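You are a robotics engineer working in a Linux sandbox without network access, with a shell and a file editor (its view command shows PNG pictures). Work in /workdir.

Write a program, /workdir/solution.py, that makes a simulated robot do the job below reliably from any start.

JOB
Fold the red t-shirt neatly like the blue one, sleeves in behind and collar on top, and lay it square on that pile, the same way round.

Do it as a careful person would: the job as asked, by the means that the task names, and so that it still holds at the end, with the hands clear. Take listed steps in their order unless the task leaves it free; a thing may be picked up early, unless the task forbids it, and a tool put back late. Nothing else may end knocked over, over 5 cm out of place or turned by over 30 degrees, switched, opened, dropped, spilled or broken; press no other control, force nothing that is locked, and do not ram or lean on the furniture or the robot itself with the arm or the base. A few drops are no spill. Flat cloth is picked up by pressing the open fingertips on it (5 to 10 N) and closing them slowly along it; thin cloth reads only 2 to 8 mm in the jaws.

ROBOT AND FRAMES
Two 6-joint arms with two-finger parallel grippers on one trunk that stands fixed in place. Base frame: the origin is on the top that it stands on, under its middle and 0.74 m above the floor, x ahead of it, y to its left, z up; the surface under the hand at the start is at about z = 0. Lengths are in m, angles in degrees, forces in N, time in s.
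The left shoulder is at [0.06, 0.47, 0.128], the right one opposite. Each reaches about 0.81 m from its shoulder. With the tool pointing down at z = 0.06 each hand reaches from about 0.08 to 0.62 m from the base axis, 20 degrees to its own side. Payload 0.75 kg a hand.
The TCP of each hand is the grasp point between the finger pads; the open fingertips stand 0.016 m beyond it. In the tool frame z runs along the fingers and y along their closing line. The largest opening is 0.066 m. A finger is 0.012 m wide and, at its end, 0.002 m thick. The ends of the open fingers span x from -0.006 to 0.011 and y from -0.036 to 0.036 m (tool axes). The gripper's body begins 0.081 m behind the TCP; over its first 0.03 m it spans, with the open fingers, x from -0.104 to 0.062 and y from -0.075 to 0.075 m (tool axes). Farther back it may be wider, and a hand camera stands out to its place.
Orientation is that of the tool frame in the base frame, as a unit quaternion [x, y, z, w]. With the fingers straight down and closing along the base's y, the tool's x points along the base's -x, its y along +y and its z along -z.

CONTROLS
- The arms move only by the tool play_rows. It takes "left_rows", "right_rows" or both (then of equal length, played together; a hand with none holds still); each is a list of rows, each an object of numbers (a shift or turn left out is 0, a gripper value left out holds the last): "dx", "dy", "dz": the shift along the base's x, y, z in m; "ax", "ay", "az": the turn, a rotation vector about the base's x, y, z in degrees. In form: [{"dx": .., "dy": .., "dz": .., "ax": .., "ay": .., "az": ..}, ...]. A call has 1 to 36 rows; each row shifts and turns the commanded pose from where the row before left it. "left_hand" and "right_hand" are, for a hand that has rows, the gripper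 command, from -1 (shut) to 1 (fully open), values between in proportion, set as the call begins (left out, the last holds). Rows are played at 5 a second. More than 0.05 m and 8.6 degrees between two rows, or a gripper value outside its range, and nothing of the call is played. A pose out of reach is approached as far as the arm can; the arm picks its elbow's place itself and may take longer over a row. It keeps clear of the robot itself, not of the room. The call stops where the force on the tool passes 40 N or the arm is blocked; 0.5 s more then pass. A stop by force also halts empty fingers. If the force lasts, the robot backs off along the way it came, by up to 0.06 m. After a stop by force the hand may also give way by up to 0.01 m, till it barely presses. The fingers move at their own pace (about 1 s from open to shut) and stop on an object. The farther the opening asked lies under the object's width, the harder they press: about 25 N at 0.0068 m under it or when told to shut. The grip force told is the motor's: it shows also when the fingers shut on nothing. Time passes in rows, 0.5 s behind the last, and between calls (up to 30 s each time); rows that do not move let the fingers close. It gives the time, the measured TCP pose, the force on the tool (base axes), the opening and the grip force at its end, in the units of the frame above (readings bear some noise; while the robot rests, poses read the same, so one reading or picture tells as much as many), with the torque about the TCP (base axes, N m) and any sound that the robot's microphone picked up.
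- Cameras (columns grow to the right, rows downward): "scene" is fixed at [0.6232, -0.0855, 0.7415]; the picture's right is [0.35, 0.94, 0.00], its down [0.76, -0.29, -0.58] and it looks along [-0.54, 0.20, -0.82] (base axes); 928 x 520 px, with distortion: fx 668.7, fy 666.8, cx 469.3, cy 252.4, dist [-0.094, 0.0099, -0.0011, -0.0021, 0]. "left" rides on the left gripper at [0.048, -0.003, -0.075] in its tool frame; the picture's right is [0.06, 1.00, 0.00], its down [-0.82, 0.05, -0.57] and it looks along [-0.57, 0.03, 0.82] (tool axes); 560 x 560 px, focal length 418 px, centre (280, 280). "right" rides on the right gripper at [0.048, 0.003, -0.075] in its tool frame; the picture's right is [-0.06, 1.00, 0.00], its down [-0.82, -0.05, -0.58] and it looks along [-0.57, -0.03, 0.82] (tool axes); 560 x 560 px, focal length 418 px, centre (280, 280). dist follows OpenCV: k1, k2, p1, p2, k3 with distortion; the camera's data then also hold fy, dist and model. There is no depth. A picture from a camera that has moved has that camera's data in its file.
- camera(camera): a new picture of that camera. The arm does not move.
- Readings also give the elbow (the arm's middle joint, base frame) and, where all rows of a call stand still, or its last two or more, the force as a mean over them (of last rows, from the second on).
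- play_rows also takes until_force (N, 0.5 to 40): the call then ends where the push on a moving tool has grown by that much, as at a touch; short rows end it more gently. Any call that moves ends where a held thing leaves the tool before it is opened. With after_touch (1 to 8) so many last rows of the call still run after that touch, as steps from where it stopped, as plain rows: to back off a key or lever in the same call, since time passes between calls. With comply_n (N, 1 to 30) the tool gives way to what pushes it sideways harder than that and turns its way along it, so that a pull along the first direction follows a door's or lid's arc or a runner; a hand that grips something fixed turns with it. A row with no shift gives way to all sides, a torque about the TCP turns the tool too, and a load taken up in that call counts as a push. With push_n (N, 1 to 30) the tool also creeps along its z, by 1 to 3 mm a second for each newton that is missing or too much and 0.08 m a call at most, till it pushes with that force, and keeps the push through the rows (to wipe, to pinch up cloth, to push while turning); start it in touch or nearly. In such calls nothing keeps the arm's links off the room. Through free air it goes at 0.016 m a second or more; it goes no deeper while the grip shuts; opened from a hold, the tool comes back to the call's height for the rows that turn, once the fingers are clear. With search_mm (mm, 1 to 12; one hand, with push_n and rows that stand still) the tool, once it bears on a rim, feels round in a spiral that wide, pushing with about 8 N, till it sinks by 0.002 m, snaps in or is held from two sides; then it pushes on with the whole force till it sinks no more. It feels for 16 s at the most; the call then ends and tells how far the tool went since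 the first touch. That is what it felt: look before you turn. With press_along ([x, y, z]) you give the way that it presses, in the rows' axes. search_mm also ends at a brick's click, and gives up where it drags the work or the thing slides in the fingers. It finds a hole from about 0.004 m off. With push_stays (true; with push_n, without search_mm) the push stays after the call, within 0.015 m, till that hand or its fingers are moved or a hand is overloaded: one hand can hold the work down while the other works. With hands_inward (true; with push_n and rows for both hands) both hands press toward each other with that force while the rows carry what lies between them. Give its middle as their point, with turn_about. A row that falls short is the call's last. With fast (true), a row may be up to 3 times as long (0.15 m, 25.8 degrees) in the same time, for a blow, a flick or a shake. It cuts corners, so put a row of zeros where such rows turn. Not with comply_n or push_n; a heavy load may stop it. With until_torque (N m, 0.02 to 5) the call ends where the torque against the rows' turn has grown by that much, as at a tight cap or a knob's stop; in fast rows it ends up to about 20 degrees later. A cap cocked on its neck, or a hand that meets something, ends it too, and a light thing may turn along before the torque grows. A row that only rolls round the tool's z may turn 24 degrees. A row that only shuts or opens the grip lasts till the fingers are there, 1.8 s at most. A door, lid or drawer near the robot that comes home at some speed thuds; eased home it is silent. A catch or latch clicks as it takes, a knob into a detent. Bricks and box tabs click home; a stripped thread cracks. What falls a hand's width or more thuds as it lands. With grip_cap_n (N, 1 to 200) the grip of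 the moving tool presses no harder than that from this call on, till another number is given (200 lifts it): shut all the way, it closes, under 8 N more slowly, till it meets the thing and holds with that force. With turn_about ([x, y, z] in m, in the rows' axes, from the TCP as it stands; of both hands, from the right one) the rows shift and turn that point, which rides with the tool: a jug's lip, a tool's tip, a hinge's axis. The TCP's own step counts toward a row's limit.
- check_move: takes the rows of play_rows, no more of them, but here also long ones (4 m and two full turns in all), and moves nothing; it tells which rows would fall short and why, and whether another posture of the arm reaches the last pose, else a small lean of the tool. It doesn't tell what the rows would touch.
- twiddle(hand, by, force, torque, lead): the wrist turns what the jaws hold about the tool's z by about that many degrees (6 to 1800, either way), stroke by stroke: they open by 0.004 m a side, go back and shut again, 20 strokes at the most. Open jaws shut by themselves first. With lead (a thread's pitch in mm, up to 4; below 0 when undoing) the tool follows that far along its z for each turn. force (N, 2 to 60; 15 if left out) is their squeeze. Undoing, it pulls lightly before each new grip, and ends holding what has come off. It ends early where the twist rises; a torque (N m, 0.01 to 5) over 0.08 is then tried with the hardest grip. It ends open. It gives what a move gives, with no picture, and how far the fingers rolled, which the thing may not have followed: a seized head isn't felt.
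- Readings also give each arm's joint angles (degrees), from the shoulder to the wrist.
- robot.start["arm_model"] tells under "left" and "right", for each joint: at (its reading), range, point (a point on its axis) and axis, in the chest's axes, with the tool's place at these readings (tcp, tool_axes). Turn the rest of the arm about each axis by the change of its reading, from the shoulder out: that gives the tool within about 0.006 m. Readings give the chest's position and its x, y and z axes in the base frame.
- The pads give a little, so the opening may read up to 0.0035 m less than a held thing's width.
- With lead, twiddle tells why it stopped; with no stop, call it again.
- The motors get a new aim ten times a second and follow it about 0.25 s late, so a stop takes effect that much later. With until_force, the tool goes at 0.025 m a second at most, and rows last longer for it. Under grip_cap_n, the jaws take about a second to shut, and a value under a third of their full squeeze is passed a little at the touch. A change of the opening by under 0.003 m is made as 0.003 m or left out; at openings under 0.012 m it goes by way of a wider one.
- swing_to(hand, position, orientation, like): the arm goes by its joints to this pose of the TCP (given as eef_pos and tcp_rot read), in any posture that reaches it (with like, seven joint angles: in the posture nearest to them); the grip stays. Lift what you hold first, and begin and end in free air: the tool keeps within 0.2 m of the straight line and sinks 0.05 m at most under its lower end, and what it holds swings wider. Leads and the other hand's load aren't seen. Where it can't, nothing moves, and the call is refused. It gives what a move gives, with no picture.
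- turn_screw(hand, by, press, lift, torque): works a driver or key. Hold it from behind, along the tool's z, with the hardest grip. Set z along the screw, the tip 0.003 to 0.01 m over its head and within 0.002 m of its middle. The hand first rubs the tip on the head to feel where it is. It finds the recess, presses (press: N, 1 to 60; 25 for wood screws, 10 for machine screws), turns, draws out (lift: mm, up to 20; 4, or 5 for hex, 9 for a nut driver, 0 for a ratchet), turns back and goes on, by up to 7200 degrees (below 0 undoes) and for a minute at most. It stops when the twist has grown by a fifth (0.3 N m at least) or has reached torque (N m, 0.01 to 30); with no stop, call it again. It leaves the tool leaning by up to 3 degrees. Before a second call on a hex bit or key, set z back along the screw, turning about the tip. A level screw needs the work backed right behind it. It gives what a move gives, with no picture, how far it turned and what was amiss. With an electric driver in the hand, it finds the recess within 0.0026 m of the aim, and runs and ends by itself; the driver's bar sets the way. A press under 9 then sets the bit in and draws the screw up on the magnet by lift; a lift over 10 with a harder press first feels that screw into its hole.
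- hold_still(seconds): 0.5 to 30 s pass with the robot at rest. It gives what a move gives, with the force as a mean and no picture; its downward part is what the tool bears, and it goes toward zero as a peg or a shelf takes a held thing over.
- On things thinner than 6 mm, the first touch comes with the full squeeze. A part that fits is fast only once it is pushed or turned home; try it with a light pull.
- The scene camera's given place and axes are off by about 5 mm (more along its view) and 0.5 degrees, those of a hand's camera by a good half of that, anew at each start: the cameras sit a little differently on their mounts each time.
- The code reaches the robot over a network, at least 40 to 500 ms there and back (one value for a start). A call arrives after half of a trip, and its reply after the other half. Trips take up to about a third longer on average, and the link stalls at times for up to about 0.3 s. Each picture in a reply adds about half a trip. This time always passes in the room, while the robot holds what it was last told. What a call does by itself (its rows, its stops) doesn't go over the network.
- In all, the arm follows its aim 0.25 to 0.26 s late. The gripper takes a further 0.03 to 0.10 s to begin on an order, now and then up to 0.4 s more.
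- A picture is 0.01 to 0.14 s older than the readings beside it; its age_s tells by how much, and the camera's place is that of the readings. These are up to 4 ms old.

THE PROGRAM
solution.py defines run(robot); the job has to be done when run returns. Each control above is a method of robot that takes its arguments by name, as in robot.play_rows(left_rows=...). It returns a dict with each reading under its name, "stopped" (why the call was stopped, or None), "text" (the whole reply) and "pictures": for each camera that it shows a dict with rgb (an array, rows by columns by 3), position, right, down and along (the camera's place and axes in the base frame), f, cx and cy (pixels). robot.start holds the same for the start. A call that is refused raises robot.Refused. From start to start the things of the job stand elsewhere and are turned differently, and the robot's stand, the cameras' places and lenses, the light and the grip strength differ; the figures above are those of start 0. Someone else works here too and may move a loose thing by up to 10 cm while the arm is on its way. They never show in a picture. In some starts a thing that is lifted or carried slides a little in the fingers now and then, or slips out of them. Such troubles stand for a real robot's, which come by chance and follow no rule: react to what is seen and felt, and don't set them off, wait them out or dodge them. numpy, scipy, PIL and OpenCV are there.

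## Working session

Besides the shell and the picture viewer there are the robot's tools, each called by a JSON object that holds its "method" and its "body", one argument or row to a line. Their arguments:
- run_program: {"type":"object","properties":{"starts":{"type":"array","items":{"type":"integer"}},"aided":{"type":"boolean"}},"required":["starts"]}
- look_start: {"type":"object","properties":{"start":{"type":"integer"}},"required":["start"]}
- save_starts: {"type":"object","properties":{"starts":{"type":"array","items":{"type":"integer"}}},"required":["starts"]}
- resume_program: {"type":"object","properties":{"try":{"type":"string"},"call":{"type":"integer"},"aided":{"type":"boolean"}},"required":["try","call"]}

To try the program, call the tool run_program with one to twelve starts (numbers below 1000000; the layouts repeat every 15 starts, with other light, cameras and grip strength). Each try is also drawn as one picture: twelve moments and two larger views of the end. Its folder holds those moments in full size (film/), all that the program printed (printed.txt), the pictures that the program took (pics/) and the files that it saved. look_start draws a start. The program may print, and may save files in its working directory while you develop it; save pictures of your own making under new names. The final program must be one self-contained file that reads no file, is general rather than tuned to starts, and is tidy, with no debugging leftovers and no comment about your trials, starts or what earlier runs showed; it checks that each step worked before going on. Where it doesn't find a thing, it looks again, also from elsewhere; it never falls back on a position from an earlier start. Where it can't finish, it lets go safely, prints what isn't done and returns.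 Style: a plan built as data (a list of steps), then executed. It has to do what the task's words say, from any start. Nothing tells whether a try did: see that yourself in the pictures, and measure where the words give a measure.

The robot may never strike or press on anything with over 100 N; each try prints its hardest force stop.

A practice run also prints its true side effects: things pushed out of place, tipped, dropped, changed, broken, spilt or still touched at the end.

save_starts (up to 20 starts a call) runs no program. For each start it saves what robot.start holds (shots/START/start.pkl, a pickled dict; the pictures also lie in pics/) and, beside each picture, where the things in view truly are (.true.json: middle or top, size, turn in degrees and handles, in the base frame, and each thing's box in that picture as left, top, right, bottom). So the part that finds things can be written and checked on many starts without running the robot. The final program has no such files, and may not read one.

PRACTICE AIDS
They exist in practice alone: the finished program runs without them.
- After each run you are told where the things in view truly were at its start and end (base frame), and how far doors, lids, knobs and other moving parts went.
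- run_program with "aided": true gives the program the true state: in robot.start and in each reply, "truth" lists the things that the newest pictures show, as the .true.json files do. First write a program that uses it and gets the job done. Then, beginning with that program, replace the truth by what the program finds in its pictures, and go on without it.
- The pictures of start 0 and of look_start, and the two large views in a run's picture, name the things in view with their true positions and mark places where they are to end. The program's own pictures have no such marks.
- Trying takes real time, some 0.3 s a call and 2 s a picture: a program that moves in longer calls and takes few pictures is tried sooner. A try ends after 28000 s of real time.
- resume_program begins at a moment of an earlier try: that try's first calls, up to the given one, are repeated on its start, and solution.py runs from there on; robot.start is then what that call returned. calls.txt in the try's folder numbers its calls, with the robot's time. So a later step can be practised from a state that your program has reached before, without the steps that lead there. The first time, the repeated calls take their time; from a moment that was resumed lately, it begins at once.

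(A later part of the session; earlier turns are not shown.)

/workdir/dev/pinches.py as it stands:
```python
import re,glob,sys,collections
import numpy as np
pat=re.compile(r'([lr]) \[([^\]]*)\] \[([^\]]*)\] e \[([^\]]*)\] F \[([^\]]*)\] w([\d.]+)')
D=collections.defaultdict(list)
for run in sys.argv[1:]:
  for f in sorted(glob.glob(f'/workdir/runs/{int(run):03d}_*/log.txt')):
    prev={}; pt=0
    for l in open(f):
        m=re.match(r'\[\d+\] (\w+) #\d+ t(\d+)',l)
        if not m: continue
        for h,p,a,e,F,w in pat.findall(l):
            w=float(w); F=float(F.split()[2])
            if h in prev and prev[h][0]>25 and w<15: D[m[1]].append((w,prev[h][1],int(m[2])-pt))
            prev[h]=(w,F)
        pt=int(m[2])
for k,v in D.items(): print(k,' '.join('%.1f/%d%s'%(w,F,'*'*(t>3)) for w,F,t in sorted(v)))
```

```bash
cd /workdir; cat src/d_arms.py src/e_carry.py
```

```text
# ---------------------------------------------------------------- moving

PARKED = {hand: np.array([0.33, 0.3 * SIDE[hand], 0.33, 0, 10, 0]) for hand in HANDS}


def pinch_pose(hand, spot, yaw, slant=0.0, floor=0.0, leeway=60):
    """The reachable pose, jaws level and nearest to this yaw and slant, with the fingertips on a spot."""
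    options = itertools.product(range(-leeway, leeway + 1, 5), range(-45, 46, 3))
    for twist, lean in sorted(options, key=lambda option: 1.5 * option[0] ** 2 + (option[1] - slant) ** 2):
        pose = np.r_[spot, floor, yaw + twist, way(yaw + twist) * lean]
        if not (strain(hand, pose) or strain(hand, shifted(pose, up=0.05)) or meets_trunk(pose)):
            return pose
    raise Trouble("the place is out of reach")


def yaws_for(hand, spot, closing):
    """The yaws, within the wrist's roll, at which the jaws close along that heading."""
    out = heading(spot - SHOULDER[hand][:2])
    nearest = wrap(closing + 90 - out, 180)
    return [out + roll for roll in (nearest, nearest - 180, nearest + 180) if abs(roll) < 160]


def view_pose(hand, target, both):
    """A high pose whose camera sees the target between the open fingers."""
    out = unit(target - SHOULDER[hand][:2])
    place = np.r_[SHOULDER[hand][:2] + 0.4 * out, 0.48 if both else 0.44]
    if both:
        place[1] = SIDE[hand] * max(SIDE[hand] * place[1], 0.07)
    sight = unit(np.r_[target, -0.09] - place)
    below = np.r_[SIDE[hand] * Y if both else -out, 0]
    below = unit(below - sight * (below @ sight))
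    return as_pose(hand, place, Rotation.align_vectors([sight, below], [[-0.74, 0, 0.672], [-0.672, 0, -0.74]])[0])


def kept_apart(poses, gap=0.02):
    """The poses, within reach and with the wrists leant away from each other as needed."""
    poses = {hand: within_reach(hand, pose) for hand, pose in poses.items()}
    for _ in range(25):
        if len(poses) < 2 or gap_between(poses) > gap:
            break
        across = unit(poses["left"][:2] - poses["right"][:2])
        poses = {hand: within_reach(hand, poses[hand] - np.r_[0, 0, 0, 0, 2 * SIDE[hand] * across]) for hand in HANDS}
    return poses


def subdivided(route, step, turn):
    """The route with enough poses between for the given shift and turn a row."""
    fine = route[:1]
    for start, end in zip(route, route[1:]):
        change = {hand: end[hand] - start[hand] for hand in start}
        count = int(np.ceil(max(max(np.linalg.norm(c[:3]) / step, (abs(c[3]) + np.linalg.norm(c[4:])) / turn, 1)
                                for c in change.values())))
        fine += [{hand: start[hand] + change[hand] * (k + 1) / count for hand in start} for k in range(count)]
    return fine


class Arms:
    """Plays routes, which are lists of {hand: pose}."""

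    def __init__(self, robot):
        self.robot, self.reading = robot, robot.start

    def pose(self, hand):
        return as_pose(hand, np.array(self.reading[hand + "_eef_pos"]), Rotation.from_quat(self.reading[hand + "_tcp_rot"]))

    def moved(self, hands, across=(0, 0), up=0.0):
        return {hand: shifted(self.pose(hand), across, up) for hand in hands}

    def raised(self, hands, z):
        return {hand: shifted(self.pose(hand), up=max(0, z - self.pose(hand)[2])) for hand in hands}

    def holds(self, hand):
        return 0.001 < self.reading[hand + "_width"] < 0.018

    def view(self, camera, picture=None):
        picture = picture or self.robot.camera(camera=camera)["pictures"][camera]
        if camera not in HANDS:
            return View(picture)
        return View(picture, self.reading[camera + "_eef_pos"], self.reading[camera + "_width"])

    def play(self, route, step=0.045, turn=8, opening=None, pause=0, **options):
        hands = list(route[0])
        route = [{hand: self.pose(hand) for hand in hands}] + [kept_apart(poses, 0.01) for poses in route]
        route = route[:1] + [kept_apart(poses, 0.01) for poses in subdivided(route, step, turn)[1:]]
        limit = 3 if options.get("fast") else 1
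        route = subdivided(route, 0.047 * limit, 8.5 * limit) + route[-1:] * pause
        for first in range(0, len(route) - 1, 36):
            part, call = route[first:first + 37], dict(options)
            for hand in hands:
                call[hand + "_rows"] = [self.row(a[hand], b[hand]) for a, b in zip(part, part[1:])]
                if opening is not None:
                    call[hand + "_hand"] = 2 * opening / WIDE_OPEN - 1
            self.reading = self.robot.play_rows(**call)
            if self.reading["stopped"]:
                raise Trouble(self.reading["stopped"])
            if any(np.linalg.norm(self.pose(hand)[:3] - part[-1][hand][:3]) > 0.06 for hand in hands):
                raise Trouble("a hand did not get where it was sent")

    @staticmethod
    def row(start, end):
        shift = on_tool(end, TCP) - on_tool(start, TCP)
        turn = (attitude(end) * attitude(start).inv()).as_rotvec(degrees=True)
        return dict(zip(("dx", "dy", "dz", "ax", "ay", "az"), np.r_[shift, turn].tolist()))

    def park(self, hands):
        hands = [hand for hand in hands if np.linalg.norm((self.pose(hand) - PARKED[hand])[:3]) > 0.05]
        if hands:
            self.play([self.raised(hands, 0.2), {hand: PARKED[hand] for hand in hands}], step=0.07, turn=16, fast=True)

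    def hover(self, grasps, opening):
        above = [{hand: shifted(pose, up=z) for hand, pose in grasps.items()} for z in (0.16, 0.06)]
        self.play([self.raised(grasps, 0.15), kept_apart(above[0])], step=0.06, turn=14, opening=opening, fast=True)
        self.play(above[1:], step=0.035)

    def press(self, grasps, push):
        """Sets the fingertips down and pushes till they sink no more."""
        self.play([{hand: shifted(pose, up=0.01) for hand, pose in grasps.items()}], step=0.02)
        for _ in range(5):
            before = self.moved(grasps)
            self.play([before], pause=2, push_n=push, press_along=[0, 0, -1])
            if all(before[hand][2] - self.pose(hand)[2] < 0.002 for hand in grasps):
                break

    def rub(self, hand, poses, push):
        """Sets the fingertips down at the first pose and takes them through the others with that push."""
        self.press({hand: poses[0]}, push)
        for pose in poses[1:]:
            pose = shifted(pose, up=self.pose(hand)[2] - pose[2])
            self.play([{hand: pose}], step=0.012, push_n=push, press_along=[0, 0, -1])
            expect(np.linalg.norm((self.pose(hand) - pose)[:2]) < 0.03, "the fingers are stuck")

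    def let_go(self, hands, ahead, opening=0.02):
        """Opens a little and wipes the pinched ridge flat on the way out."""
        self.play([self.moved(hands)], opening=opening)
        self.play([self.moved(hands, ahead * 0.03, 0.012), self.moved(hands, ahead * 0.05, 0.08)])
# ---------------------------------------------------------------- carrying with two hands

Station = collections.namedtuple("Station", "middle z spin tilt span inward", defaults=(0, 0 * X, None, 10))
Station.__doc__ = "Where two hands hold the line between their pinches; with no inward, they lean as at the pinch."


def line_poses(spots, grasps, at):
    line = spots["left"] - spots["right"]
    along, span = turned(unit(line), at.spin), at.span or np.linalg.norm(line) - 0.003
    poses = {}
    for hand, grasp in grasps.items():
        lean = turned(grasp[4:], at.spin) if at.inward is None else -SIDE[hand] * along * at.inward
        poses[hand] = np.r_[at.middle + SIDE[hand] * along * span / 2, at.z, grasp[3] + at.spin, at.tilt + lean]
    return poses


def choose_grasps(spots, stations, inward):
    """Pinches across the line between two spots that leave the wrists the most room on the way."""
    along = unit(spots["left"] - spots["right"])
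    options = []
    for yaws in itertools.product(*(yaws_for(hand, spots[hand], heading(along) + 90) for hand in HANDS)):
        for lean in range(inward, 46, 3):
            grasps = {hand: pinch_pose(hand, spots[hand], yaw, -SIDE[hand] * lean * (along @ way(yaw)))
                      for hand, yaw in zip(HANDS, yaws)}
            if gap_between(grasps) > 0.015:
                route = [grasps] + [line_poses(spots, grasps, at) for at in stations]
                rolls = np.abs([[posture(hand, poses[hand])[3] for hand in HANDS] for poses in route]).max(0)
                if rolls.max() < 185:
                    options.append((rolls.sum() + 20 * np.maximum(rolls - 155, 0).sum() + 3 * lean, grasps))
                break
    expect(options, "there is no room for both hands")
    return min(options, key=lambda option: option[0])[1]


def between_hands(a, b):
    """Two spots, each given to the hand on its side."""
    return dict(zip(HANDS, sorted((a, b), key=lambda spot: -spot[1])))


def span_of(spots):
    return np.linalg.norm(spots["left"] - spots["right"])


def spin_to(spots, up):
    """The turn that brings the line between two spots square to a direction."""
    return wrap(heading(up) + 90 - heading(spots["left"] - spots["right"]))
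```

```bash
cd /workdir; cat src/f_job.py
```

```text
# ---------------------------------------------------------------- the job

SLEEVE_SPAN = 0.425     # between pinches at the two sleeve ends
PILE_HEIGHT = 0.041
MEETING = np.array([0.305, -0.12])  # where both hands reach all of the pile
COLLAR_SHOWS = 0.52     # seam score from which a front neckline counts as seen
TOLERANCE = 0.025       # for the size and the edges of the folded shirt


class Eyes:
    """Finds patches of colour with the hand cameras, tied together by a chart of the table's grain."""

    def __init__(self, arms):
        self.arms = arms
        self.grain, self.cover = np.zeros((2, *TABLE.shape), np.float32)
        self.squint = collections.defaultdict(lambda: np.zeros(2))  # how far a camera looks beside its aim

    def views_of(self, target, hands):
        arms, charted = self.arms, self.cover.any()
        arms.park([hand for hand in HANDS if hand not in hands])
        poses = {hand: view_pose(hand, target - self.squint[hand, len(hands)], len(hands) == 2) for hand in hands}
        arms.play([arms.raised(hands, 0.15), poses], step=0.07, turn=16, opening=WIDE_OPEN, fast=True)
        views = [arms.view(camera) for camera in (hands if charted else (*hands, "scene"))]
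        for view, ties in zip(views, register(views, self.grain / np.maximum(self.cover, 1) if charted else None)):
            if ties >= 20:
                grain = view.grain() * (self.cover < 4)
                self.grain += grain
                self.cover += grain != 0
        for hand, view in zip(hands, views):
            self.squint[hand, len(hands)] = np.clip(self.squint[hand, len(hands)] + view.aim() - target, -0.08, 0.08)
        return views[:len(hands)]

    def find(self, colour, z, places, hands=HANDS):
        """Looks at the places in turn, and aims anew until all of the patch has been seen."""
        for target in places:
            views = []
            for _ in range(4):
                if len(hands) == 2:
                    target = np.clip(target, (0.2, -0.3), (0.5, 0.3))
                views += self.views_of(target, hands)
                shape = Shape(views, colour, z)
                if shape.whole or not shape.found:
                    break
                hidden = shape.unseen[np.argmax(np.linalg.norm(shape.unseen - shape.middle, axis=1))]
                target = shape.middle + 0.4 * (hidden - shape.middle)
            if shape.found:
                return shape
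        raise Missed(f"the {colour} shirt is not to be seen")


class Job:
    """What is known about the table, the steps that work on it and the measures that check them."""

    def __init__(self, robot):
        self.arms = Arms(robot)
        self.eyes = Eyes(self.arms)
        self.shirt = None                   # the red shape, until it is touched
        self.bench = np.array([0.34, 0.0])  # the middle of the free part of the table
        self.room = (-0.3, 0.3)             # how far that part goes along y
        self.whereabouts = self.bench       # where the red shirt should be
        self.up = X                         # from its hem to its collar
        self.folded_side = -X               # from its middle to the first side fold
        self.as_found = True
        self.face_down = False
        self.pile = self.home = None        # the pile's box now, and before it was fetched
        self.pile_top = None                # the shape of the uppermost shirt on it
        self.seat = None                    # shift and turn of the pile under the red shirt
        self.misses = 0                     # how often the present step has been begun in vain

    # ------------------------------------------------------------ looking and measuring

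    def look(self, z=0.005):
        if self.shirt is None:
            self.shirt = self.eyes.find("red", z, [self.whereabouts] + [self.bench + y * Y for y in (0, -0.3, 0.3)])
        elif self.shirt.z != z:
            self.shirt = Shape(self.shirt.views, "red", z)
        self.whereabouts = self.shirt.middle
        return self.shirt

    def look_at_pile(self, guess):
        hand = "left" if guess[1] > 0 else "right"
        places = [guess] + [np.array([0.4, y * SIDE[hand]]) for y in (0.3, 0.6, 0.1)]
        if self.seat:
            self.pile_top = top = self.eyes.find("red", PILE_HEIGHT + 0.015, places, [hand])
            box = top.box(-top.edge(top.middle, -self.pile.up, 0.06)[1])
            shift, turn = self.seat
            self.pile = self.pile._replace(middle=box.middle + turned(shift, heading(box.up)), up=turned(box.up, turn))
        else:
            self.pile_top = top = self.eyes.find("blue", PILE_HEIGHT - 0.01, places, [hand])
            expect(top.whole and top.area > 0.02, "the blue shirt is partly hidden", Missed)
            box = top.tightest_box(X)
            ups = [turned(box.up, angle) for angle in (0, 90, 180, 270)]
            self.pile = top.box(max(ups, key=lambda up: up @ self.pile.up if self.pile else top.collar(up, box.middle)[1]))
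        note("pile", self.pile)

    def lane(self, y, right, left):
        """The y nearest to this one that keeps so far from the things on the right and on the left."""
        return np.clip(y, self.room[0] + right, self.room[1] - left)

    def hem(self):
        """The middle of the hem, the way up the shirt from there, and the body's width."""
        shirt = self.look()
        middle, down, uneven = shirt.edge(shirt.middle, -self.up, 0.09)
        sides = [shirt.edge(middle - down * 0.08, turned(down, angle), 0.05) for angle in (90, -90)]
        across = unit(sides[0][1] - sides[1][1])
        width = (sides[0][0] - sides[1][0]) @ across
        note("hem", middle, down, uneven, width, [side[1:] for side in sides], shirt.area)
        square = all(abs(side[1] @ down) < 0.25 for side in sides) and max(uneven, sides[0][2], sides[1][2]) < 0.02
        expect(square and 1.5 < width / self.pile.width < 1.9, "the hem does not lie straight")
        return middle + turned(down, 90) * (((sides[0][0] + sides[1][0]) / 2 - middle) @ across), -down, width

    def front(self):
        """The middles of the hem and of the neckline of the shirt that lies open, front up."""
        middle, up, width = self.hem()
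        collar, clarity = self.shirt.collar(up, middle)
        across = turned(up, 90)
        length = (self.shirt.farthest(up) - middle) @ up
        slopes = [length - (self.shirt.rim_from(middle + across * width * side, up) - middle) @ up for side in (0.4, -0.4)]
        note("front", clarity, "skew", (collar - middle) @ across, "length", length, slopes)
        expect(length > 1.2 * width, "the top of the shirt is turned in")
        self.face_down = clarity < COLLAR_SHOWS
        expect(not self.face_down, "the front of the collar does not show")
        slack = 0.006 * self.misses
        expect(max(slopes) < 0.05 + slack and abs((collar - middle) @ across) < 0.016 + slack, "the shirt lies askew")
        return middle, collar

    def first_fold(self):
        """The middle of the folded edge, the way across the shirt from there, and how far it is to the collar."""
        shirt = self.look()
        edge, outward, uneven = shirt.edge(shirt.tightest_box(X).middle, self.folded_side, 0.12)
        self.up = turned(outward, 90) * np.sign(turned(outward, 90) @ self.up)
        collar, clarity = shirt.collar(self.up, edge - outward * (self.pile.width / 2 - 0.015))
        half = (edge - collar) @ outward
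        note("side1", edge, outward, uneven, half, clarity, "hemwide", (edge - shirt.rim_from(edge - self.up * 0.12, -outward)) @ outward)
        expect(uneven < 0.025 and clarity > COLLAR_SHOWS and 0.28 < half / self.pile.width < 0.53, "the first side fold is crooked")
        return edge, -outward, half

    def neat(self, box, fill):
        """Checks that the folded shirt is as wide as the pile, fills its box and has its collar in the middle."""
        collar, clarity = self.shirt.collar(box.up, box.middle)
        note("neat", box, "fill", self.shirt.area / box.length / box.width, "collar", (collar - box.middle) @ turned(box.up, 90), clarity)
        expect(abs(box.width - self.pile.width) < TOLERANCE, "the folded shirt is not as wide as the pile")
        expect(self.shirt.area > fill * box.length * box.width, "the folded shirt is not square")
        expect(clarity > COLLAR_SHOWS and abs((collar - box.middle) @ turned(box.up, 90)) < 0.02, "the collar is not in the middle")
        return box

    def strip(self):
        return self.neat(self.look(0.01).tightest_box(self.up), 0.8)

    def packet(self, floor=0.0):
        shirt = self.look(floor + 0.015)
        box = self.neat(shirt.box(-shirt.edge(shirt.middle, -self.up, 0.06)[1]), 0.78)
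        expect(abs(box.length - self.pile.length) < TOLERANCE, "the folded shirt is not as long as the pile")
        return box

    def room_made(self):
        expect(self.look(0.015).farthest(-X)[0] > MEETING[0] + self.pile.length / 2 + 0.015, "the shirt is in the pile's way")

    def pile_near(self):
        expect(np.linalg.norm(self.pile.middle - MEETING) < 0.025 + 0.005 * self.misses, "the pile is not within reach")

    def on_pile(self):
        box, pile = self.packet(PILE_HEIGHT), self.pile
        square = self.shirt.box(pile.up)
        beside = turned(square.middle - pile.middle, -heading(pile.up))
        note("laid", beside, heading(box.up) - heading(pile.up), square[2:])
        expect(max(abs(beside) + abs(np.subtract(square[2:], pile[2:])) / 2) < TOLERANCE, "the shirt is not square on the pile")
        expect(not Shape(self.shirt.views, "blue", PILE_HEIGHT).found, "the pile is not under the shirt")
        self.seat = turned(pile.middle - box.middle, -heading(box.up)), heading(pile.up) - heading(box.up)
        self.pile_top = self.shirt

    def pile_home(self):
        if self.home:
            note("home", self.pile.middle - self.home.middle, heading(self.pile.up) - heading(self.home.up))
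            expect(np.linalg.norm(self.pile.middle - self.home.middle) < 0.02 + 0.004 * self.misses, "the pile is not in its place")
        self.home = None

    # ------------------------------------------------------------ handling

    def inset(self, depth):
        """How far inside an edge to pinch: deeper after each miss."""
        return depth + 0.003 * min(self.misses, 3)

    def approach(self, shape, poses, opening):
        self.arms.hover(poses, opening)
        if self.misses < 2:
            expect(not any(shape.has_moved(self.arms.view(hand)) for hand in poses), "something has been moved", Missed)

    def take(self, grasps, opening, push=6):
        shirt, self.shirt = self.shirt, None
        self.approach(shirt, grasps, opening)
        self.arms.press(grasps, push)
        self.arms.play([self.arms.moved(grasps)], opening=0)
        if not all(map(self.arms.holds, grasps)):
            self.arms.let_go(grasps, 0 * X, opening)
            raise Missed("a pinch caught no cloth")

    def carry(self, spots, legs, ahead, opening=0.036, inward=0, release=0.02, push=6, step=0.04):
        """Pinches two spots, takes them along the legs' stations and lets go."""
        grasps = choose_grasps(spots, [at for leg in legs for at in leg], inward)
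        self.take(grasps, opening, push)
        for leg in legs:
            route = [kept_apart(line_poses(spots, grasps, at)) for at in leg]
            self.arms.play(route, step=step, pause=2 if leg[-1].z > 0.2 else 0)
            expect(all(map(self.arms.holds, HANDS)), "the cloth slipped out")
            note(self.arms.view("scene") and "")
        self.arms.let_go(HANDS, ahead, release)

    def trail(self, hand):
        """Lets the shirt hang from one hand and draws it out on the free table."""
        self.arms.park([other for other in HANDS if other != hand])
        side, y, here = SIDE[hand], self.bench[1], self.arms.pose(hand)
        if self.home:
            places = [(0.54, self.lane(-0.05, 0.16, 0.24), z) for z in (0.4, 0.06)]
        else:
            places = [(0.56, y + side * 0.15, 0.46), (0.23, y - side * 0.11, 0.07), (0.18, y - side * 0.15, 0.015)]
        route = [np.r_[place, here[3], 0, 0] for place in [(*here[:2], 0.3), (0.4, y + side * 0.15, 0.5)] + places]
        self.whereabouts = np.mean(places, axis=0)[:2]
        self.arms.play([{hand: pose} for pose in route], step=0.04)
        self.arms.let_go([hand], 0 * X, 0.04)

    def draw_out(self, spot, floor=0.0):
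        hand = "left" if spot[1] + self.bench[1] > 0 else "right"
        self.arms.park([other for other in HANDS if other != hand])
        self.take({hand: pinch_pose(hand, spot, heading(spot - SHOULDER[hand][:2]), floor=floor)}, 0.04)
        self.trail(hand)

    def free_hands(self):
        """Lays down what the hands still hold and lifts them."""
        holding = sorted(filter(self.arms.holds, HANDS), key=lambda hand: -SIDE[hand] * self.bench[1])[:1]
        others = [hand for hand in HANDS if hand not in holding]
        self.arms.play([self.arms.moved(others)], opening=WIDE_OPEN)
        self.arms.play([self.arms.raised(others, 0.15)])
        for hand in holding:
            self.trail(hand)

    def push_pile(self, goal, up):
        """Slides the pile by its lowest shirt, with open fingers that run along the table."""
        pile = self.pile
        hand = "left" if self.home.middle[1] > 0 else "right"
        quarter = round(heading(turned(goal - pile.middle, -heading(pile.up))) / 90)
        ahead, behind = turned(pile.up, 90 * quarter), (pile.length, pile.width)[quarter % 2] / 2 + 0.012
        travel, aside = turned(goal - pile.middle, -heading(ahead))
        course = turned((1, np.clip(aside / travel, -0.35, 0.35)), heading(ahead))
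        spin = np.clip(wrap(heading(up) - heading(pile.up)), -100 * travel, 100 * travel)
        yaw = yaws_for(hand, pile.middle - ahead * behind, heading(ahead) + 90)[0] if quarter % 2 == 0 else heading(ahead)

        def pusher(part, back=0.0):
            spot = pile.middle + course * travel * part - turned(course * behind + ahead * back, spin * part)
            return pinch_pose(hand, spot, yaw + spin * part, VAR.get("lean", 12) * (way(yaw) @ ahead), leeway=0)

        poses = [pusher(0, 0.02)] + [pusher(part) for part in np.linspace(0, 1, 2 + int(travel / 0.1))[1:]]
        self.arms.park([other for other in HANDS if other != hand])
        with contextlib.suppress(Trouble):
            self.approach(self.pile_top, {hand: poses[0]}, WIDE_OPEN)
            self.arms.rub(hand, poses, 2)
        reached = self.arms.pose(hand)[:2] + course * behind
        self.arms.play([self.arms.moved([hand], -ahead * 0.02, 0.012), self.arms.moved([hand], -ahead * 0.03, 0.1)])
        self.look_at_pile(reached)

    # ------------------------------------------------------------ steps

    def survey(self):
        first = [self.arms.view(camera, picture) for camera, picture in self.arms.robot.start["pictures"].items()]
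        red = max((Shape([view], "red", 0.02) for view in first), key=lambda shape: shape.area)
        self.shirt, self.whereabouts = None, red.middle if red.found else self.bench
        views = self.look().views
        blue = max((Shape([view], "blue", PILE_HEIGHT) for view in views), key=lambda shape: shape.area)
        self.look_at_pile(blue.middle if blue.found else np.array([0.4, -0.4]))
        bare = np.any([np.any(view.from_above(("wood", "red")), axis=0) for view in views + self.pile_top.views], axis=0)
        things = TABLE.xy[morph(~bare, cv2.MORPH_OPEN, 4) & (abs(TABLE.xy[..., 0] - 0.36) < 0.17)][:, 1]
        y = self.shirt.middle[1]
        self.room = things[things < y - 0.1].max(initial=-0.6), things[things > y + 0.1].min(initial=0.6)
        self.bench = np.array([0.34, self.lane(-0.02 if self.room[0] < -0.26 else 0.02, 0.25, 0.255)])

    def room_to_work(self):
        note("room", self.room, self.bench)
        expect(self.room[1] - self.room[0] > SLEEVE_SPAN, "there is no room to spread the shirt")

    def clear_bench(self):
        """After a setback: takes the shirt off the fetched pile and pushes that back."""
        if self.home:
            self.seat = None
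            shirt = self.look(PILE_HEIGHT)
            cells = TABLE.xy[morph(shirt.mask, cv2.MORPH_ERODE, 6)]
            out = abs(turned(cells - self.pile.middle, -heading(self.pile.up))) - np.array(self.pile[2:]) / 2
            nearest = np.argmin(out.max(1))
            if out[nearest].max() < 0:
                self.draw_out(cells[nearest], PILE_HEIGHT)
            self.look_at_pile(self.pile.middle)
            self.shirt = None
            self.return_pile()

    def spread(self):
        """Stretches the shirt between two tips that lie far apart and draws it out on the table."""
        shirt, y = self.look(0.008), self.bench[1]
        if self.as_found:
            lines = shirt.outline[:, None] - shirt.outline
            ends = np.unravel_index(np.argmax(np.linalg.norm(lines, axis=2) + 0.15 * lines[..., 1]), lines.shape[:2])
            tips = shirt.outline[list(ends)]
        else:
            tips = shirt.farthest(X), shirt.farthest_from(shirt.farthest(X))
        first, second = (shirt.inside_tip(tip, self.inset(0.015)) for tip in tips)
        spots = between_hands(first, second)
        span = SLEEVE_SPAN if self.as_found else span_of(spots)
        self.up, self.face_down = -X, True
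        if span < 0.9 * SLEEVE_SPAN:
            return self.draw_out(first)
        spin = spin_to(spots, X)
        lift = [Station((first + second) / 2, 0.11, inward=24),
                Station((0.45, y), 0.32, spin, span=max(0.29, span_of(spots) - 0.01), inward=30),
                Station((0.5, y), 0.31, spin, span=span, inward=30)]
        lay = [Station((x, y), z, spin, span=span - 0.003, inward=30) for x, z in ((0.48, 0.266), (0.28, 0.066), (0.21, 0.016))]
        self.carry(spots, [lift, lay], 0 * X, opening=0.045, inward=24, release=0.04)
        self.as_found, self.whereabouts = False, self.bench

    def lay_flat(self):
        """Hangs the shirt from its hem corners and lays it out, turned over if it lies face down."""
        middle, up, _ = self.hem()
        y, across = self.bench[1], turned(up, 90)
        spots = between_hands(*(self.shirt.rim_from(middle + up * 0.014, side) - side * 0.014 for side in (across, -across)))
        spin, span = spin_to(spots, X), span_of(spots) - VAR.get("slack0", 0.002)
        back = np.sign(up[0]) * (-1 if self.face_down else 1)
        lift = [Station(middle + up * 0.03, 0.065), Station((0.345 - np.sign(up[0]) * 0.015, y), 0.255, span=span)]
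        lift += [Station((0.345 + back * out, y), 0.385, spin, span=span) for out in (0.11, 0.205)]
        lay = [Station((0.345 + back * out, y), z, spin, max(back, 0) * tilt * X, span)
               for out, z, tilt in ((0.172, 0.348, 0), (-0.13, 0.055, 20), (-0.187, 0.008, 30))]
        self.carry(spots, [lift, lay], -back * X, opening=0.04, inward=12)
        self.up, self.face_down, self.whereabouts = back * X, False, self.bench

    def fold_line(self, inside, up):
        """The two spots to pinch on the lengthwise line through a point."""
        return self.shirt.rim_from(inside, -up) + up * self.inset(0.022), self.shirt.rim_from(inside, up) - up * self.inset(0.022)

    def fold_first_side(self):
        """Hangs the shirt from one fold line, turns it crosswise and lays it with that side underneath."""
        middle, collar = self.front()
        up = unit(collar - middle)
        hands = HANDS if self.bench[1] < 0 else HANDS[::-1]
        side = turned(up, 90 * SIDE[hands[0]] * np.sign(up[0]))
        low, high = self.fold_line((middle + collar) / 2 + side * (self.pile.width / 2 - 0.016 - VAR.get("narrow", 0.005)), up)
        spots = dict(zip(hands, (high, low)))
        spin = spin_to(spots, X)
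        ahead = X * np.sign(turned(side, spin)[0])
        start, centre = (low + high) / 2, np.array([0.33, self.lane(-0.05 * SIDE[hands[0]], 0.21, 0.27)])
        end = centre + ahead * 0.116
        lift = [Station(start - side * 0.02, 0.065), Station((start + centre * X) / 2, 0.285),
                Station(centre * (1, 0.5), 0.365, spin * 0.3), Station(centre, 0.365, spin * 0.65),
                Station(centre - ahead * 0.11, 0.365, spin), Station(end - ahead * 0.33, 0.357, spin)]
        lay = [Station(end - ahead * 0.31, 0.317, spin), Station(end - ahead * 0.06, 0.055, spin, -15 * ahead),
               Station(end, 0.007, spin, -15 * ahead)]
        self.carry(spots, [lift, lay], ahead)
        self.up, self.folded_side, self.whereabouts = turned(up, spin), ahead, centre

    def fold_second_side(self):
        """Swings the other fold line up over the first fold and back, so that its side slides underneath."""
        edge, ahead, first_half = self.first_fold()
        half = self.pile.width / 2 - VAR.get("narrow", 0.005)
        radius, drag = first_half + half + 0.003, np.clip(2 * (half - first_half) - 0.008, 0.02, 0.04)
        ends = self.fold_line(edge + ahead * radius, self.up)
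        hinge = sum(ends) / 2 - ahead * radius

        def swung(angle, slack, shift=0.0, tilt=0):
            out, z = way(angle) * (radius - slack)
            return Station(hinge + ahead * (out + shift), 0.005 + z, tilt=-ahead * tilt)

        lift = [swung(20, 0.016), swung(40, 0.018), swung(60, 0.016), swung(85, 0.005)]
        lay = [swung(60, 0.01, -0.004, 15), swung(40, 0.01, -0.008, 30), swung(20, 0.012, drag * 0.2 - 0.008, 30),
               swung(1, 0.018, drag, 15)]
        self.carry(between_hands(*ends), [lift, lay], ahead, inward=9, step=0.032)
        self.whereabouts = hinge + ahead * radius / 2

    def hang_and_lay(self, spots, spine, up, floor, opening):
        """Hangs the shirt from two pinches on its cross fold and lays it, collar on top, with that fold at spine."""
        start, spin = sum(spots.values()) / 2, spin_to(spots, up)
        grip = dict(span=span_of(spots) - VAR.get("slack", 0.004), inward=VAR.get("inward", None))
        top = 0.222 + floor
        lift = [Station(start, top, **grip), Station((start + spine + up * 0.2) / 2, top, spin / 2, **grip),
                Station(spine + up * 0.21, top, spin, **grip)]
        lay = [Station(spine + up * ahead, floor + z, spin, up * tilt, **grip)
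               for ahead, z, tilt in ((0.19, 0.182, 0), (0.07, 0.062, 20), (0.012, 0.015, 20))]
        self.carry(spots, [lift, lay], -up, opening=opening, push=8, step=0.035, release=0.025)
        self.up, self.whereabouts = up, spine + up * self.pile.length / 2

    def spots_across(self, inside, up):
        """The two spots to pinch on the crosswise line through a point."""
        left, right = (self.shirt.rim_from(inside, turned(up, angle)) for angle in (90, -90))
        half = turned(up, 90) * max(np.linalg.norm(left - right) / 2 - VAR.get("inset", 0.03), 0.053)
        return dict(left=(left + right) / 2 + half, right=(left + right) / 2 - half)

    def fold_across(self):
        middle, up, length, _ = self.strip()
        spots = self.spots_across(middle + up * (length / 2 - self.pile.length - 0.004), up)
        self.hang_and_lay(spots, np.array([0.26, self.lane(-0.04, 0.16, 0.235)]), X, 0.0, VAR.get("op", 0.06))

    def slide_aside(self):
        """Presses on the folded shirt and slides it beyond the place where the pile is to stand."""
        middle, up, length, _ = self.packet()
        goal = np.array([MEETING[0] + self.pile.length / 2 + 0.04 + length / 2, self.lane(-0.05, 0.16, 0.24)])
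        hand = "left" if goal[1] > 0 else "right"
        spot, spin = middle + X * 0.035, -heading(up)
        end = goal + turned(spot - middle, spin)
        yaw = heading(end - SHOULDER[hand][:2])
        poses = [pinch_pose(hand, spot, yaw - spin, leeway=0), pinch_pose(hand, end, yaw, leeway=0)]
        shirt, self.shirt = self.shirt, None
        self.arms.park([other for other in HANDS if other != hand])
        self.approach(shirt, {hand: poses[0]}, WIDE_OPEN)
        self.arms.rub(hand, poses, 4)
        self.whereabouts = goal

    def fetch_pile(self):
        self.look_at_pile(self.pile.middle)
        self.home = self.home or self.pile
        gap = MEETING - self.pile.middle
        self.push_pile(self.pile.middle + gap * X if abs(gap[0]) > 0.33 * abs(gap[1]) + 0.015 else MEETING, X)

    def lay_on_pile(self):
        self.shirt = None
        middle, up, _, _ = self.packet()
        spine = self.shirt.edge(middle, -up, 0.06)[0]
        spots = {hand: spot - up * (0.03 - self.inset(VAR.get("deep", 0.011))) for hand, spot in self.spots_across(spine + up * 0.03, up).items()}
        self.hang_and_lay(spots, self.pile.middle - self.pile.up * self.pile.length / 2, self.pile.up, PILE_HEIGHT, VAR.get("op2", 0.04))

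    def return_pile(self):
        self.push_pile(self.home.middle, self.home.up)
```

```bash
cd /workdir; cat src/g_plan.py; cat dev/exp.py; cat dev/hook.py; cat dev/build.py
```

```text
# ---------------------------------------------------------------- the plan
# A step whose check fails is done again up to "repeats" times; any other setback
# leads back to clearing the bench and spreading the shirt anew.

Step = collections.namedtuple("Step", "goal action check repeats")
PLAN = [
    Step("find the shirt and the pile", Job.survey, Job.room_to_work, 3),
    Step("clear the bench", Job.clear_bench, Job.pile_home, 5),
    Step("spread the shirt", Job.spread, Job.hem, 0),
    Step("lay it flat, front up", Job.lay_flat, Job.front, 4),
    Step("fold one side and sleeve behind", Job.fold_first_side, Job.first_fold, 0),
    Step("fold the other side and sleeve behind", Job.fold_second_side, Job.strip, 0),
    Step("fold the lower half behind", Job.fold_across, Job.packet, 0),
    Step("make room for the pile", Job.slide_aside, Job.room_made, 2),
    Step("slide the pile to where both hands reach it", Job.fetch_pile, Job.pile_near, 5),
    Step("lay the shirt on the pile", Job.lay_on_pile, Job.on_pile, 0),
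    Step("slide the pile back to its place", Job.return_pile, Job.pile_home, 6),
]
RESTART = 1
MOST_MISSES = 6
PATIENCE = 1500  # s of the robot's time after which the job is not begun anew


def run(robot):
    job, done = Job(robot), 0
    setbacks = (Trouble, robot.Refused)
    while done < len(PLAN):
        step, acted = PLAN[done], False
        note(TAG.__setitem__(0, step.action.__name__.replace("_", "")) or "begin")
        try:
            step.action(job)
            acted = True
            step.check(job)
            done, job.misses = done + 1, 0
        except setbacks as setback:
            note("SETBACK", setback, print(step.action.__name__, str(setback)[:50]) or "")
            with contextlib.suppress(*setbacks):
                job.free_hands()
            job.misses += 1
            harmless = isinstance(setback, Missed) and not acted
            if job.misses <= (MOST_MISSES if harmless else step.repeats * acted):
                continue
            if job.arms.reading["t"] > VAR.get("patience", PATIENCE) or done in (0, RESTART, len(PLAN) - 1):
                print(f"Stopped, as {setback}. Not done: " + "; ".join(step.goal for step in PLAN[done:]) + ".")
                break
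            done, job.misses, job.as_found = RESTART, 0, False
    with contextlib.suppress(*setbacks):
        job.arms.park(HANDS)
TABLE_OF_VARS = {'all': dict(wall=3200), 15: dict(), 16: dict(slack=.012), 17: dict(narrow=.008), 18: dict(), 19: dict(inward=30), 21: dict(), 22: dict(slack=.012, narrow=.008),
  23: dict(inward=30, narrow=.008), 25: dict(slack0=0.0), 26: dict(slack0=0.0), 27: dict(slack=.012, slack0=0.0), 29: dict(inward=30, slack=.012)}
# ---- development hook
import pickle, time, traceback, collections
VAR = {}
TAG = ['start']; T0 = time.time()
np.set_printoptions(precision=3, suppress=True, linewidth=200, legacy='1.25')
def _f(a):
    if isinstance(a, (float, np.floating)): return '%.3f' % a
    if isinstance(a, (list, tuple)): return '(' + ' '.join(map(_f, a)) + ')'
    return str(a)
def note(*a):
    if a == ('',) * len(a) if all(isinstance(x, str) for x in a) else False: return
    with open('log.txt', 'a') as f: f.write('[%d] %s ' % (time.time() - T0, TAG[0]) + ' '.join(map(_f, a)) + '\n')
class Spy:
    def __init__(s, r):
        s.r = r; s.start = r.start; s.Refused = r.Refused; s.last = r.start; s.n = 0; s.truth = {}; s.keep(r.start)
    def keep(s, r):
        for t in r.get('truth') or []: s.truth[t['name']] = t
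    def play_rows(s, **k):
        if time.time() - T0 > VAR.get('wall', 1e9): raise Enough
        s.n += 1; before = s.last; r = s.last = s.r.play_rows(**k)
        o = []
        for h in HANDS:
            if h + '_rows' in k:
                g = np.array(before[h + '_eef_pos']) + np.sum([[x['dx'], x['dy'], x['dz']] for x in k[h + '_rows']], 0)
                p = as_pose(h, np.array(r[h + '_eef_pos']), Rotation.from_quat(r[h + '_tcp_rot']))
                o += [h[0], p[:3], p[3:].round().astype(int), 'e', ((r[h + '_eef_pos'] - g) * 1000).round().astype(int), 'F', np.round(r[h + '_force']).astype(int), 'w%.1f' % (1000 * r[h + '_width'])]
        note('#%d t%.0f' % (s.n, r['t']), *o, r['stopped'] or '', *[l for l in r['text'].split('\n') if 'reach' in l or 'sound' in l])
        return r
    def camera(s, camera):
        s.n += 1; r = s.r.camera(camera=camera); s.keep(r)
        near = camera != 'scene' and s.last[camera + '_eef_pos'][2] < .3
        pickle.dump(dict(r, last={k: v for k, v in s.last.items() if k != 'pictures'}), open(f'shot_{s.n:03d}_{camera}_{"near" * bool(near)}{TAG[0]}.pkl', 'wb'))
        if camera == 'right' and not near and s.truth: note('#%d truth' % s.n, {k: v for k, v in s.truth.get('red merino t-shirt', {}).items() if k not in ('name', 'box', 'centre')})
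        return r
_run = run
def run(robot):
    key = tuple(np.round(robot.start['left_eef_pos'], 4)); s = KEYS.get(key)
    VAR.update(TABLE_OF_VARS.get('all', {})); VAR.update(TABLE_OF_VARS.get(s, {})); note('start', s, VAR)
    spy = Spy(robot)
    try: _run(spy)
    except Enough: print('enough')
    except Exception as e: note('CRASH', traceback.format_exc()); print('CRASH', repr(e)[:100])
    TAG[0] = 'end'; spy.camera('scene')
class Enough(BaseException): pass
import glob,sys,pickle,re,numpy as np
parts=[open(f).read() for f in sorted(glob.glob('/workdir/src/*.py'))]
if len(sys.argv)>1:
    K={tuple(float(x) for x in np.round(pickle.load(open(f,'rb'))['left_eef_pos'],4)):int(f.split('/')[-2]) for f in glob.glob('/workdir/shots/*/start.pkl')}
    parts+=[open('/workdir/dev/hook.py').read(),'KEYS='+repr(K)+'\n']+[open('/workdir/dev/'+f).read() for f in sys.argv[1:]]
s='\n\n'.join(parts)
if len(sys.argv)==1:
    s=re.sub(r'(?m)^ *note\(.*\n','',s); s=re.sub(r'VAR\.get\("\w+", ([^()]*)\)',r'\1',s); assert 'VAR' not in s and 'note(' not in s
compile(s,'s','exec'); open('/workdir/solution.py','w').write(s)
```

```bash
cd /workdir; python3 dev/pinches.py 011 2>&1 | cut -c1-260 | head -14; cat dev/fake.py; cat dev/top.py; cat dev/sum.py
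```

```text
spread 1.5/7* 1.7/6 1.7/10 1.8/2 1.9/8 2.1/6 2.2/7 2.2/8 2.2/10 2.2/16* 2.3/9 2.3/10* 2.4/6 2.4/7 2.4/7 2.4/7 2.4/8* 2.4/11 2.5/5 2.5/7 2.5/7 2.5/8 2.5/8 2.5/8 2.5/8* 2.5/12 2.5/12 2.6/8 2.6/8 2.6/8 2.7/7 2.7/7 2.7/8 2.7/8 2.7/8 2.7/8* 2.7/8* 2.7/9 2.8/8 2.8/8
layflat 1.8/8 1.8/8 1.9/9 2.2/9 2.4/8 2.4/8 2.5/8 2.6/7 2.7/8 2.7/10 2.8/9 2.9/7 2.9/8 2.9/9 3.0/6 3.0/8 3.2/8 3.3/6 3.3/7 3.3/7 3.3/8 3.3/8 3.3/8 3.3/9 3.3/9 3.3/9 3.4/7 3.4/7* 3.4/9 3.5/8 3.5/8 3.5/8 3.5/8 3.5/10 3.6/9 3.7/8 3.7/8 3.7/8 3.7/9 3.9/8* 4.5/9* 4
foldfirstside 0.0/9 0.0/9 1.9/5 1.9/7 2.0/6 2.2/6 2.2/8 3.0/6* 3.0/7 3.0/8 3.1/9 3.2/6* 3.2/7 3.4/8 3.5/6 3.6/10 3.6/10* 3.7/7* 3.7/8 3.7/8* 3.7/9* 4.0/7 4.0/8* 4.1/7* 4.2/8* 4.2/9* 4.3/4* 4.7/8* 5.3/6* 5.3/9* 5.5/10* 5.6/10* 5.7/9* 6.3/8* 6.6/8* 6.7/8*
foldsecondside 0.0/8* 1.1/10 1.9/9* 2.0/8 2.3/9* 2.9/9 3.0/8 3.0/9 3.0/9* 3.0/9* 3.1/7* 3.3/8 3.3/9 3.4/8 3.4/9* 3.6/10* 3.7/8* 3.7/9* 4.0/9* 4.2/9* 4.3/8* 4.3/10* 4.8/11* 5.0/8* 5.0/10* 6.0/8* 6.0/9* 6.2/8* 6.3/8* 7.0/9* 7.6/8* 7.7/7*
foldacross 3.7/9 3.8/9 4.0/8 4.0/11* 4.7/9* 4.7/10 5.9/10* 6.0/11* 6.2/10* 6.3/10* 6.3/10* 6.5/9* 6.5/10 6.5/10* 6.6/10* 6.6/12* 6.7/8* 6.7/9* 6.8/8 6.9/9* 7.0/8* 7.0/9* 7.5/10* 7.5/10* 7.7/8* 8.3/10*
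layonpile 0.0/10 3.0/8 4.2/9 5.6/9 5.8/8 5.8/10 5.9/9 6.4/8 7.2/9 9.0/9
clearbench 3.8/9
# dry run: ideal arm, pictures replayed from an earlier try (checks for crashes, reach, clearance)
import sys,glob,pickle,os,numpy as np
os.makedirs('/tmp/fake',exist_ok=True); os.chdir('/tmp/fake'); os.system('rm -f *')
exec(open('/workdir/solution.py').read())
class Fake:
    Refused=KeyboardInterrupt
    def __init__(s,start,pics):
        s.start=pickle.load(open(f'/workdir/shots/{start}/start.pkl','rb')); s.r={k:v for k,v in s.start.items() if k!='pictures'}; s.r['text']=''; s.pics=pics
    def play_rows(s,**k):
        r=s.r=dict(s.r); n=len(k.get('left_rows') or k['right_rows']); worst=[1,0,0,0]
        for i in range(n):
            for h in HANDS:
                if h+'_rows' in k:
                    x=k[h+'_rows'][i]; d=np.array([x[a] for a in ('dx','dy','dz')]); a=np.array([x[a] for a in ('ax','ay','az')]); m=3 if k.get('fast') else 1
                    assert np.linalg.norm(d)<=.05*m and np.linalg.norm(a)<=8.6*m
                    r[h+'_eef_pos']=r[h+'_eef_pos']+d; r[h+'_tcp_rot']=(Rotation.from_rotvec(a,degrees=True)*Rotation.from_quat(r[h+'_tcp_rot'])).as_quat()
                    if h+'_hand' in k: r[h+'_width']=max(.003,(k[h+'_hand']+1)*.033)
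            P={h:as_pose(h,np.array(r[h+'_eef_pos']),Rotation.from_quat(r[h+'_tcp_rot'])) for h in HANDS}; worst[0]=min(worst[0],gap_between(P))
            for h in HANDS:
                w,_,p,ro=posture(h,P[h]); worst[1:]=np.maximum(worst[1:],[np.linalg.norm(w),p,abs(ro)])
        if worst[0]<.012 or worst[1]>.597 or worst[2]>123 or worst[3]>170: print('  !!',TAG[0],np.array(worst),P)
        return r
    def camera(s,camera): return s.pics(s,camera)

YP={0:-.384,1:-.534,2:-.534,3:-.584,4:-.434,5:-.584,6:-.284,7:-.584,8:-.534,9:-.534,10:-.434,11:-.184,12:-.384,13:-.484,14:-.484}
class FV:
    def __init__(s,P): s.P=P
    def from_above(s,layers,grid=TABLE,z=0):
        def m(p): return cv2.fillPoly(np.zeros(grid.shape,np.uint8),[np.round((np.array(p)-grid.low)/grid.cell).astype(np.int32)[:,::-1]],1)>0
        L=dict(red=m(s.P['red']),blue=m(s.P['blue']),clear=np.ones(grid.shape,bool)); L['wood']=~L['blue']&(grid.xy[...,1]<YP[st]+.715)
        return [L[l] for l in layers]
def rect(c,a,b): return np.array(c)+np.array([(-a,-b),(a,-b),(a,b),(-a,b)])/2
def views_of(self,target,hands):
    A=self.arms; A.park([h for h in HANDS if h not in hands])
    A.play([A.raised(hands,.15),{h:view_pose(h,target,len(hands)==2) for h in hands}],step=.07,turn=16,opening=.066,fast=True)
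    t=TAG[0]; J=JOB[0]; y=J.bench[1]; n=W[t]=W.get(t,0)+1
    if t=='survey': W['blue']=rect((.335 if st%15 in(1,9) else .385,YP[st%15]),.19,.172); W['red']=np.array([(.1,0),(.01,.11),(-.09,0),(.03,-.11)])+(.36,YP[st%15]+.39)
    if t=='spread': W['red']=rect((.34,y),.26,.29) if not(BAD and n<3) else [rect((.4,y),.2,.1),np.array([(.56,y+np.sign(y)*.15),(.4,y-np.sign(y)*.04),(.18,y-np.sign(y)*.15),(.35,y+np.sign(y)*.04)])][n-1]
    if t=='layflat': W['red']=rect((.315 if J.up[0]>0 else .36,y),.38,.29); W['c']=np.array([.45 if J.up[0]>0 else .22,y]); W['cl']=.3 if BAD and n==1 else .8
    if t=='foldfirstside': W['y']=target[1]; a=J.folded_side[0]; W['red']=rect((.33+a*.01,target[1]),.24,.365); W['c']=np.array([.33+a*.062,target[1]])
    if t=='foldsecondside': W['red']=rect((.33+J.folded_side[0]*.04,W['y']),.17,.385); W['c']=W['red'].mean(0)
    if t in('foldacross','slideaside'): W['red']=rect(J.whereabouts,.195,.172)
    if t=='fetchpile' and not np.allclose(target,J.pile.middle): W['blue']=rect(target,.19,.172)
    if t=='layonpile': W['red']=rect(J.whereabouts,.195,.172); W['blue']=rect((0,0),0,0)
    if t=='returnpile': W['red']=rect(target,.2,.172)
    if t in('foldacross','slideaside','layonpile'): W['c']=W['red'].mean(0)
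    return [FV(W)]
JOB=[0]; _i=Job.__init__
def init(s,r): _i(s,r); JOB[0]=s
Job.__init__=init; Eyes.views_of=views_of; Arms.view=lambda s,c,p=None:FV(W); Shape.has_moved=lambda s,v:False
Shape.collar=lambda s,up,spine:(W.get('c'),W.get('cl') if s.colour=='red' else up[0]); Spy.camera=lambda s,c:0
for a in sys.argv[1:]:
    BAD=a[-1]=='b'; st=int(a.rstrip('b')); YP[st]=YP[st%15]
    W=dict(red=rect((.36,YP[st]+.39),.2,.2),blue=rect((0,0),0,0)); print('start',a); run(Fake(st,None))
# top.py cols size half  RUN:start:tag ...   (tag[@k]: registered top view, k-th occurrence (default first, * all); =pattern: raw picture; ~pattern raw crop round shirt)
from lib import *
cols,size,half=int(sys.argv[1]),int(sys.argv[2]),float(sys.argv[3])
ims=[];lab=[]
def pick(L,k):
    if k=='*': return L
    if '_' in k: a,b=k.split('_'); return L[int(a):int(b)]
    return L[int(k):][:1]
for it in sys.argv[4:]:
  run,ss,tags=it.split(':')
  for s in (ss.split(',') if ss else [d.split('start')[1] for d in sorted(glob.glob(f'/workdir/runs/{int(run):03d}_*'))]):
   D=glob.glob(f'/workdir/runs/{int(run):03d}_*start{s}')[0]
   for tag in tags.split(','):
    tag,k=(tag+'@0').split('@')[:2]
    if tag[0] in '=~':
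        for f in pick(sorted(glob.glob(f'{D}/shot_*{tag[1:]}*.pkl')),k):
            v=loadview(f); im=v.rgb
            if tag[0]=='~':
                n,l,st,ce=cv2.connectedComponentsWithStats(morph(v.red,cv2.MORPH_CLOSE,15).astype(np.uint8))
                if n>1:
                    j=1+st[1:,4].argmax(); h=min(260,max(st[j,2:4])//2+30); c=np.clip(st[j,:2]+st[j,2:4]//2,h,np.array(im.shape[1::-1])-h); im=im[c[1]-h:c[1]+h,c[0]-h:c[0]+h]
            if v.axes[1][2]>.3: im=im[::-1,::-1]
            ims.append(cv2.resize(im,(size,size),interpolation=cv2.INTER_AREA if len(im)>size else cv2.INTER_CUBIC)[::-1,::-1]); lab.append(f'{s} {v.name}')
        continue
    G=[]
    for f in sorted(glob.glob(f'{D}/shot_*_left_{tag}.pkl')):
        g=glob.glob(f'{D}/shot_%03d_right_{tag}.pkl'%(int(f.split('shot_')[1].split('_')[0])+1))
        if g: G.append([f]+g)
    for fs in pick(G,k):
        w=[loadview(f) for f in fs]; register(w); T=w[-1].truth.get('red merino t-shirt'); z=.055 if 'pile' in tag and k!='0' else .008
        S=Shape(w,'red',z); B=S.tightest_box(X); c=B[0]; g=Grid(c-half,c+half,2*half/size)
        A=[v.from_above(('rgb','clear'),g,z) for v in w]
        im=np.ascontiguousarray(sum(a*m[...,None] for a,m in A)/np.maximum(1,sum(m*1. for a,m in A))[...,None])
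        if T:
            for q,col in zip(T['own_corners']+[T['neck']],[(0,255,0)]*2+[(0,255,255)]*2+[(255,255,0)]): dot(im,g,q,col)
        for x in np.arange(0,.7,.05):
            for y in np.arange(-.8,.5,.05): dot(im,g,(x,y),(255,255,255),0)
        ims.append(im); lab.append(f'{s} {tag[:7]} {w[0].name[:3]} %.3fx%.3f'%B[2:]+(' z%.3f'%T['top_z'] if T else ''))
show(ims,cols,lab)
import glob,sys,re
run=int(sys.argv[1]); keys=sys.argv[2].split(',')
for D in sorted(glob.glob(f'/workdir/runs/{run:03d}_*')):
    if len(sys.argv)>3 and D.split('start')[1] not in sys.argv[3].split(','): continue
    L=open(D+'/log.txt').read().split('\n'); print('==',D.split('start')[1],re.sub(r"'wall': \d+,? ?|'",'',L[0][L[0].index('{'):]))
    last=None
    for l in L:
        w=l.split()
        if len(w)>2 and w[1]=='clearbench' and last and 'all' not in keys: break
        if len(w)>2 and w[2] in keys:
            t=re.sub(r'\s+',' ',' '.join(w[2:])).replace('0.','.')
            if t!=last: print('  ',w[1][:7],t[:150])
            last=t
```

```bash
cd /workdir/dev; python3 top.py 4 400 0.27 011:17,22,27:layflat@-1 011:17:foldfirstside@-1 011:17,22:foldsecondside@-1 011:17,22:layonpile@-1 2>&1 | tail -3
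```

```text
(no output)
```

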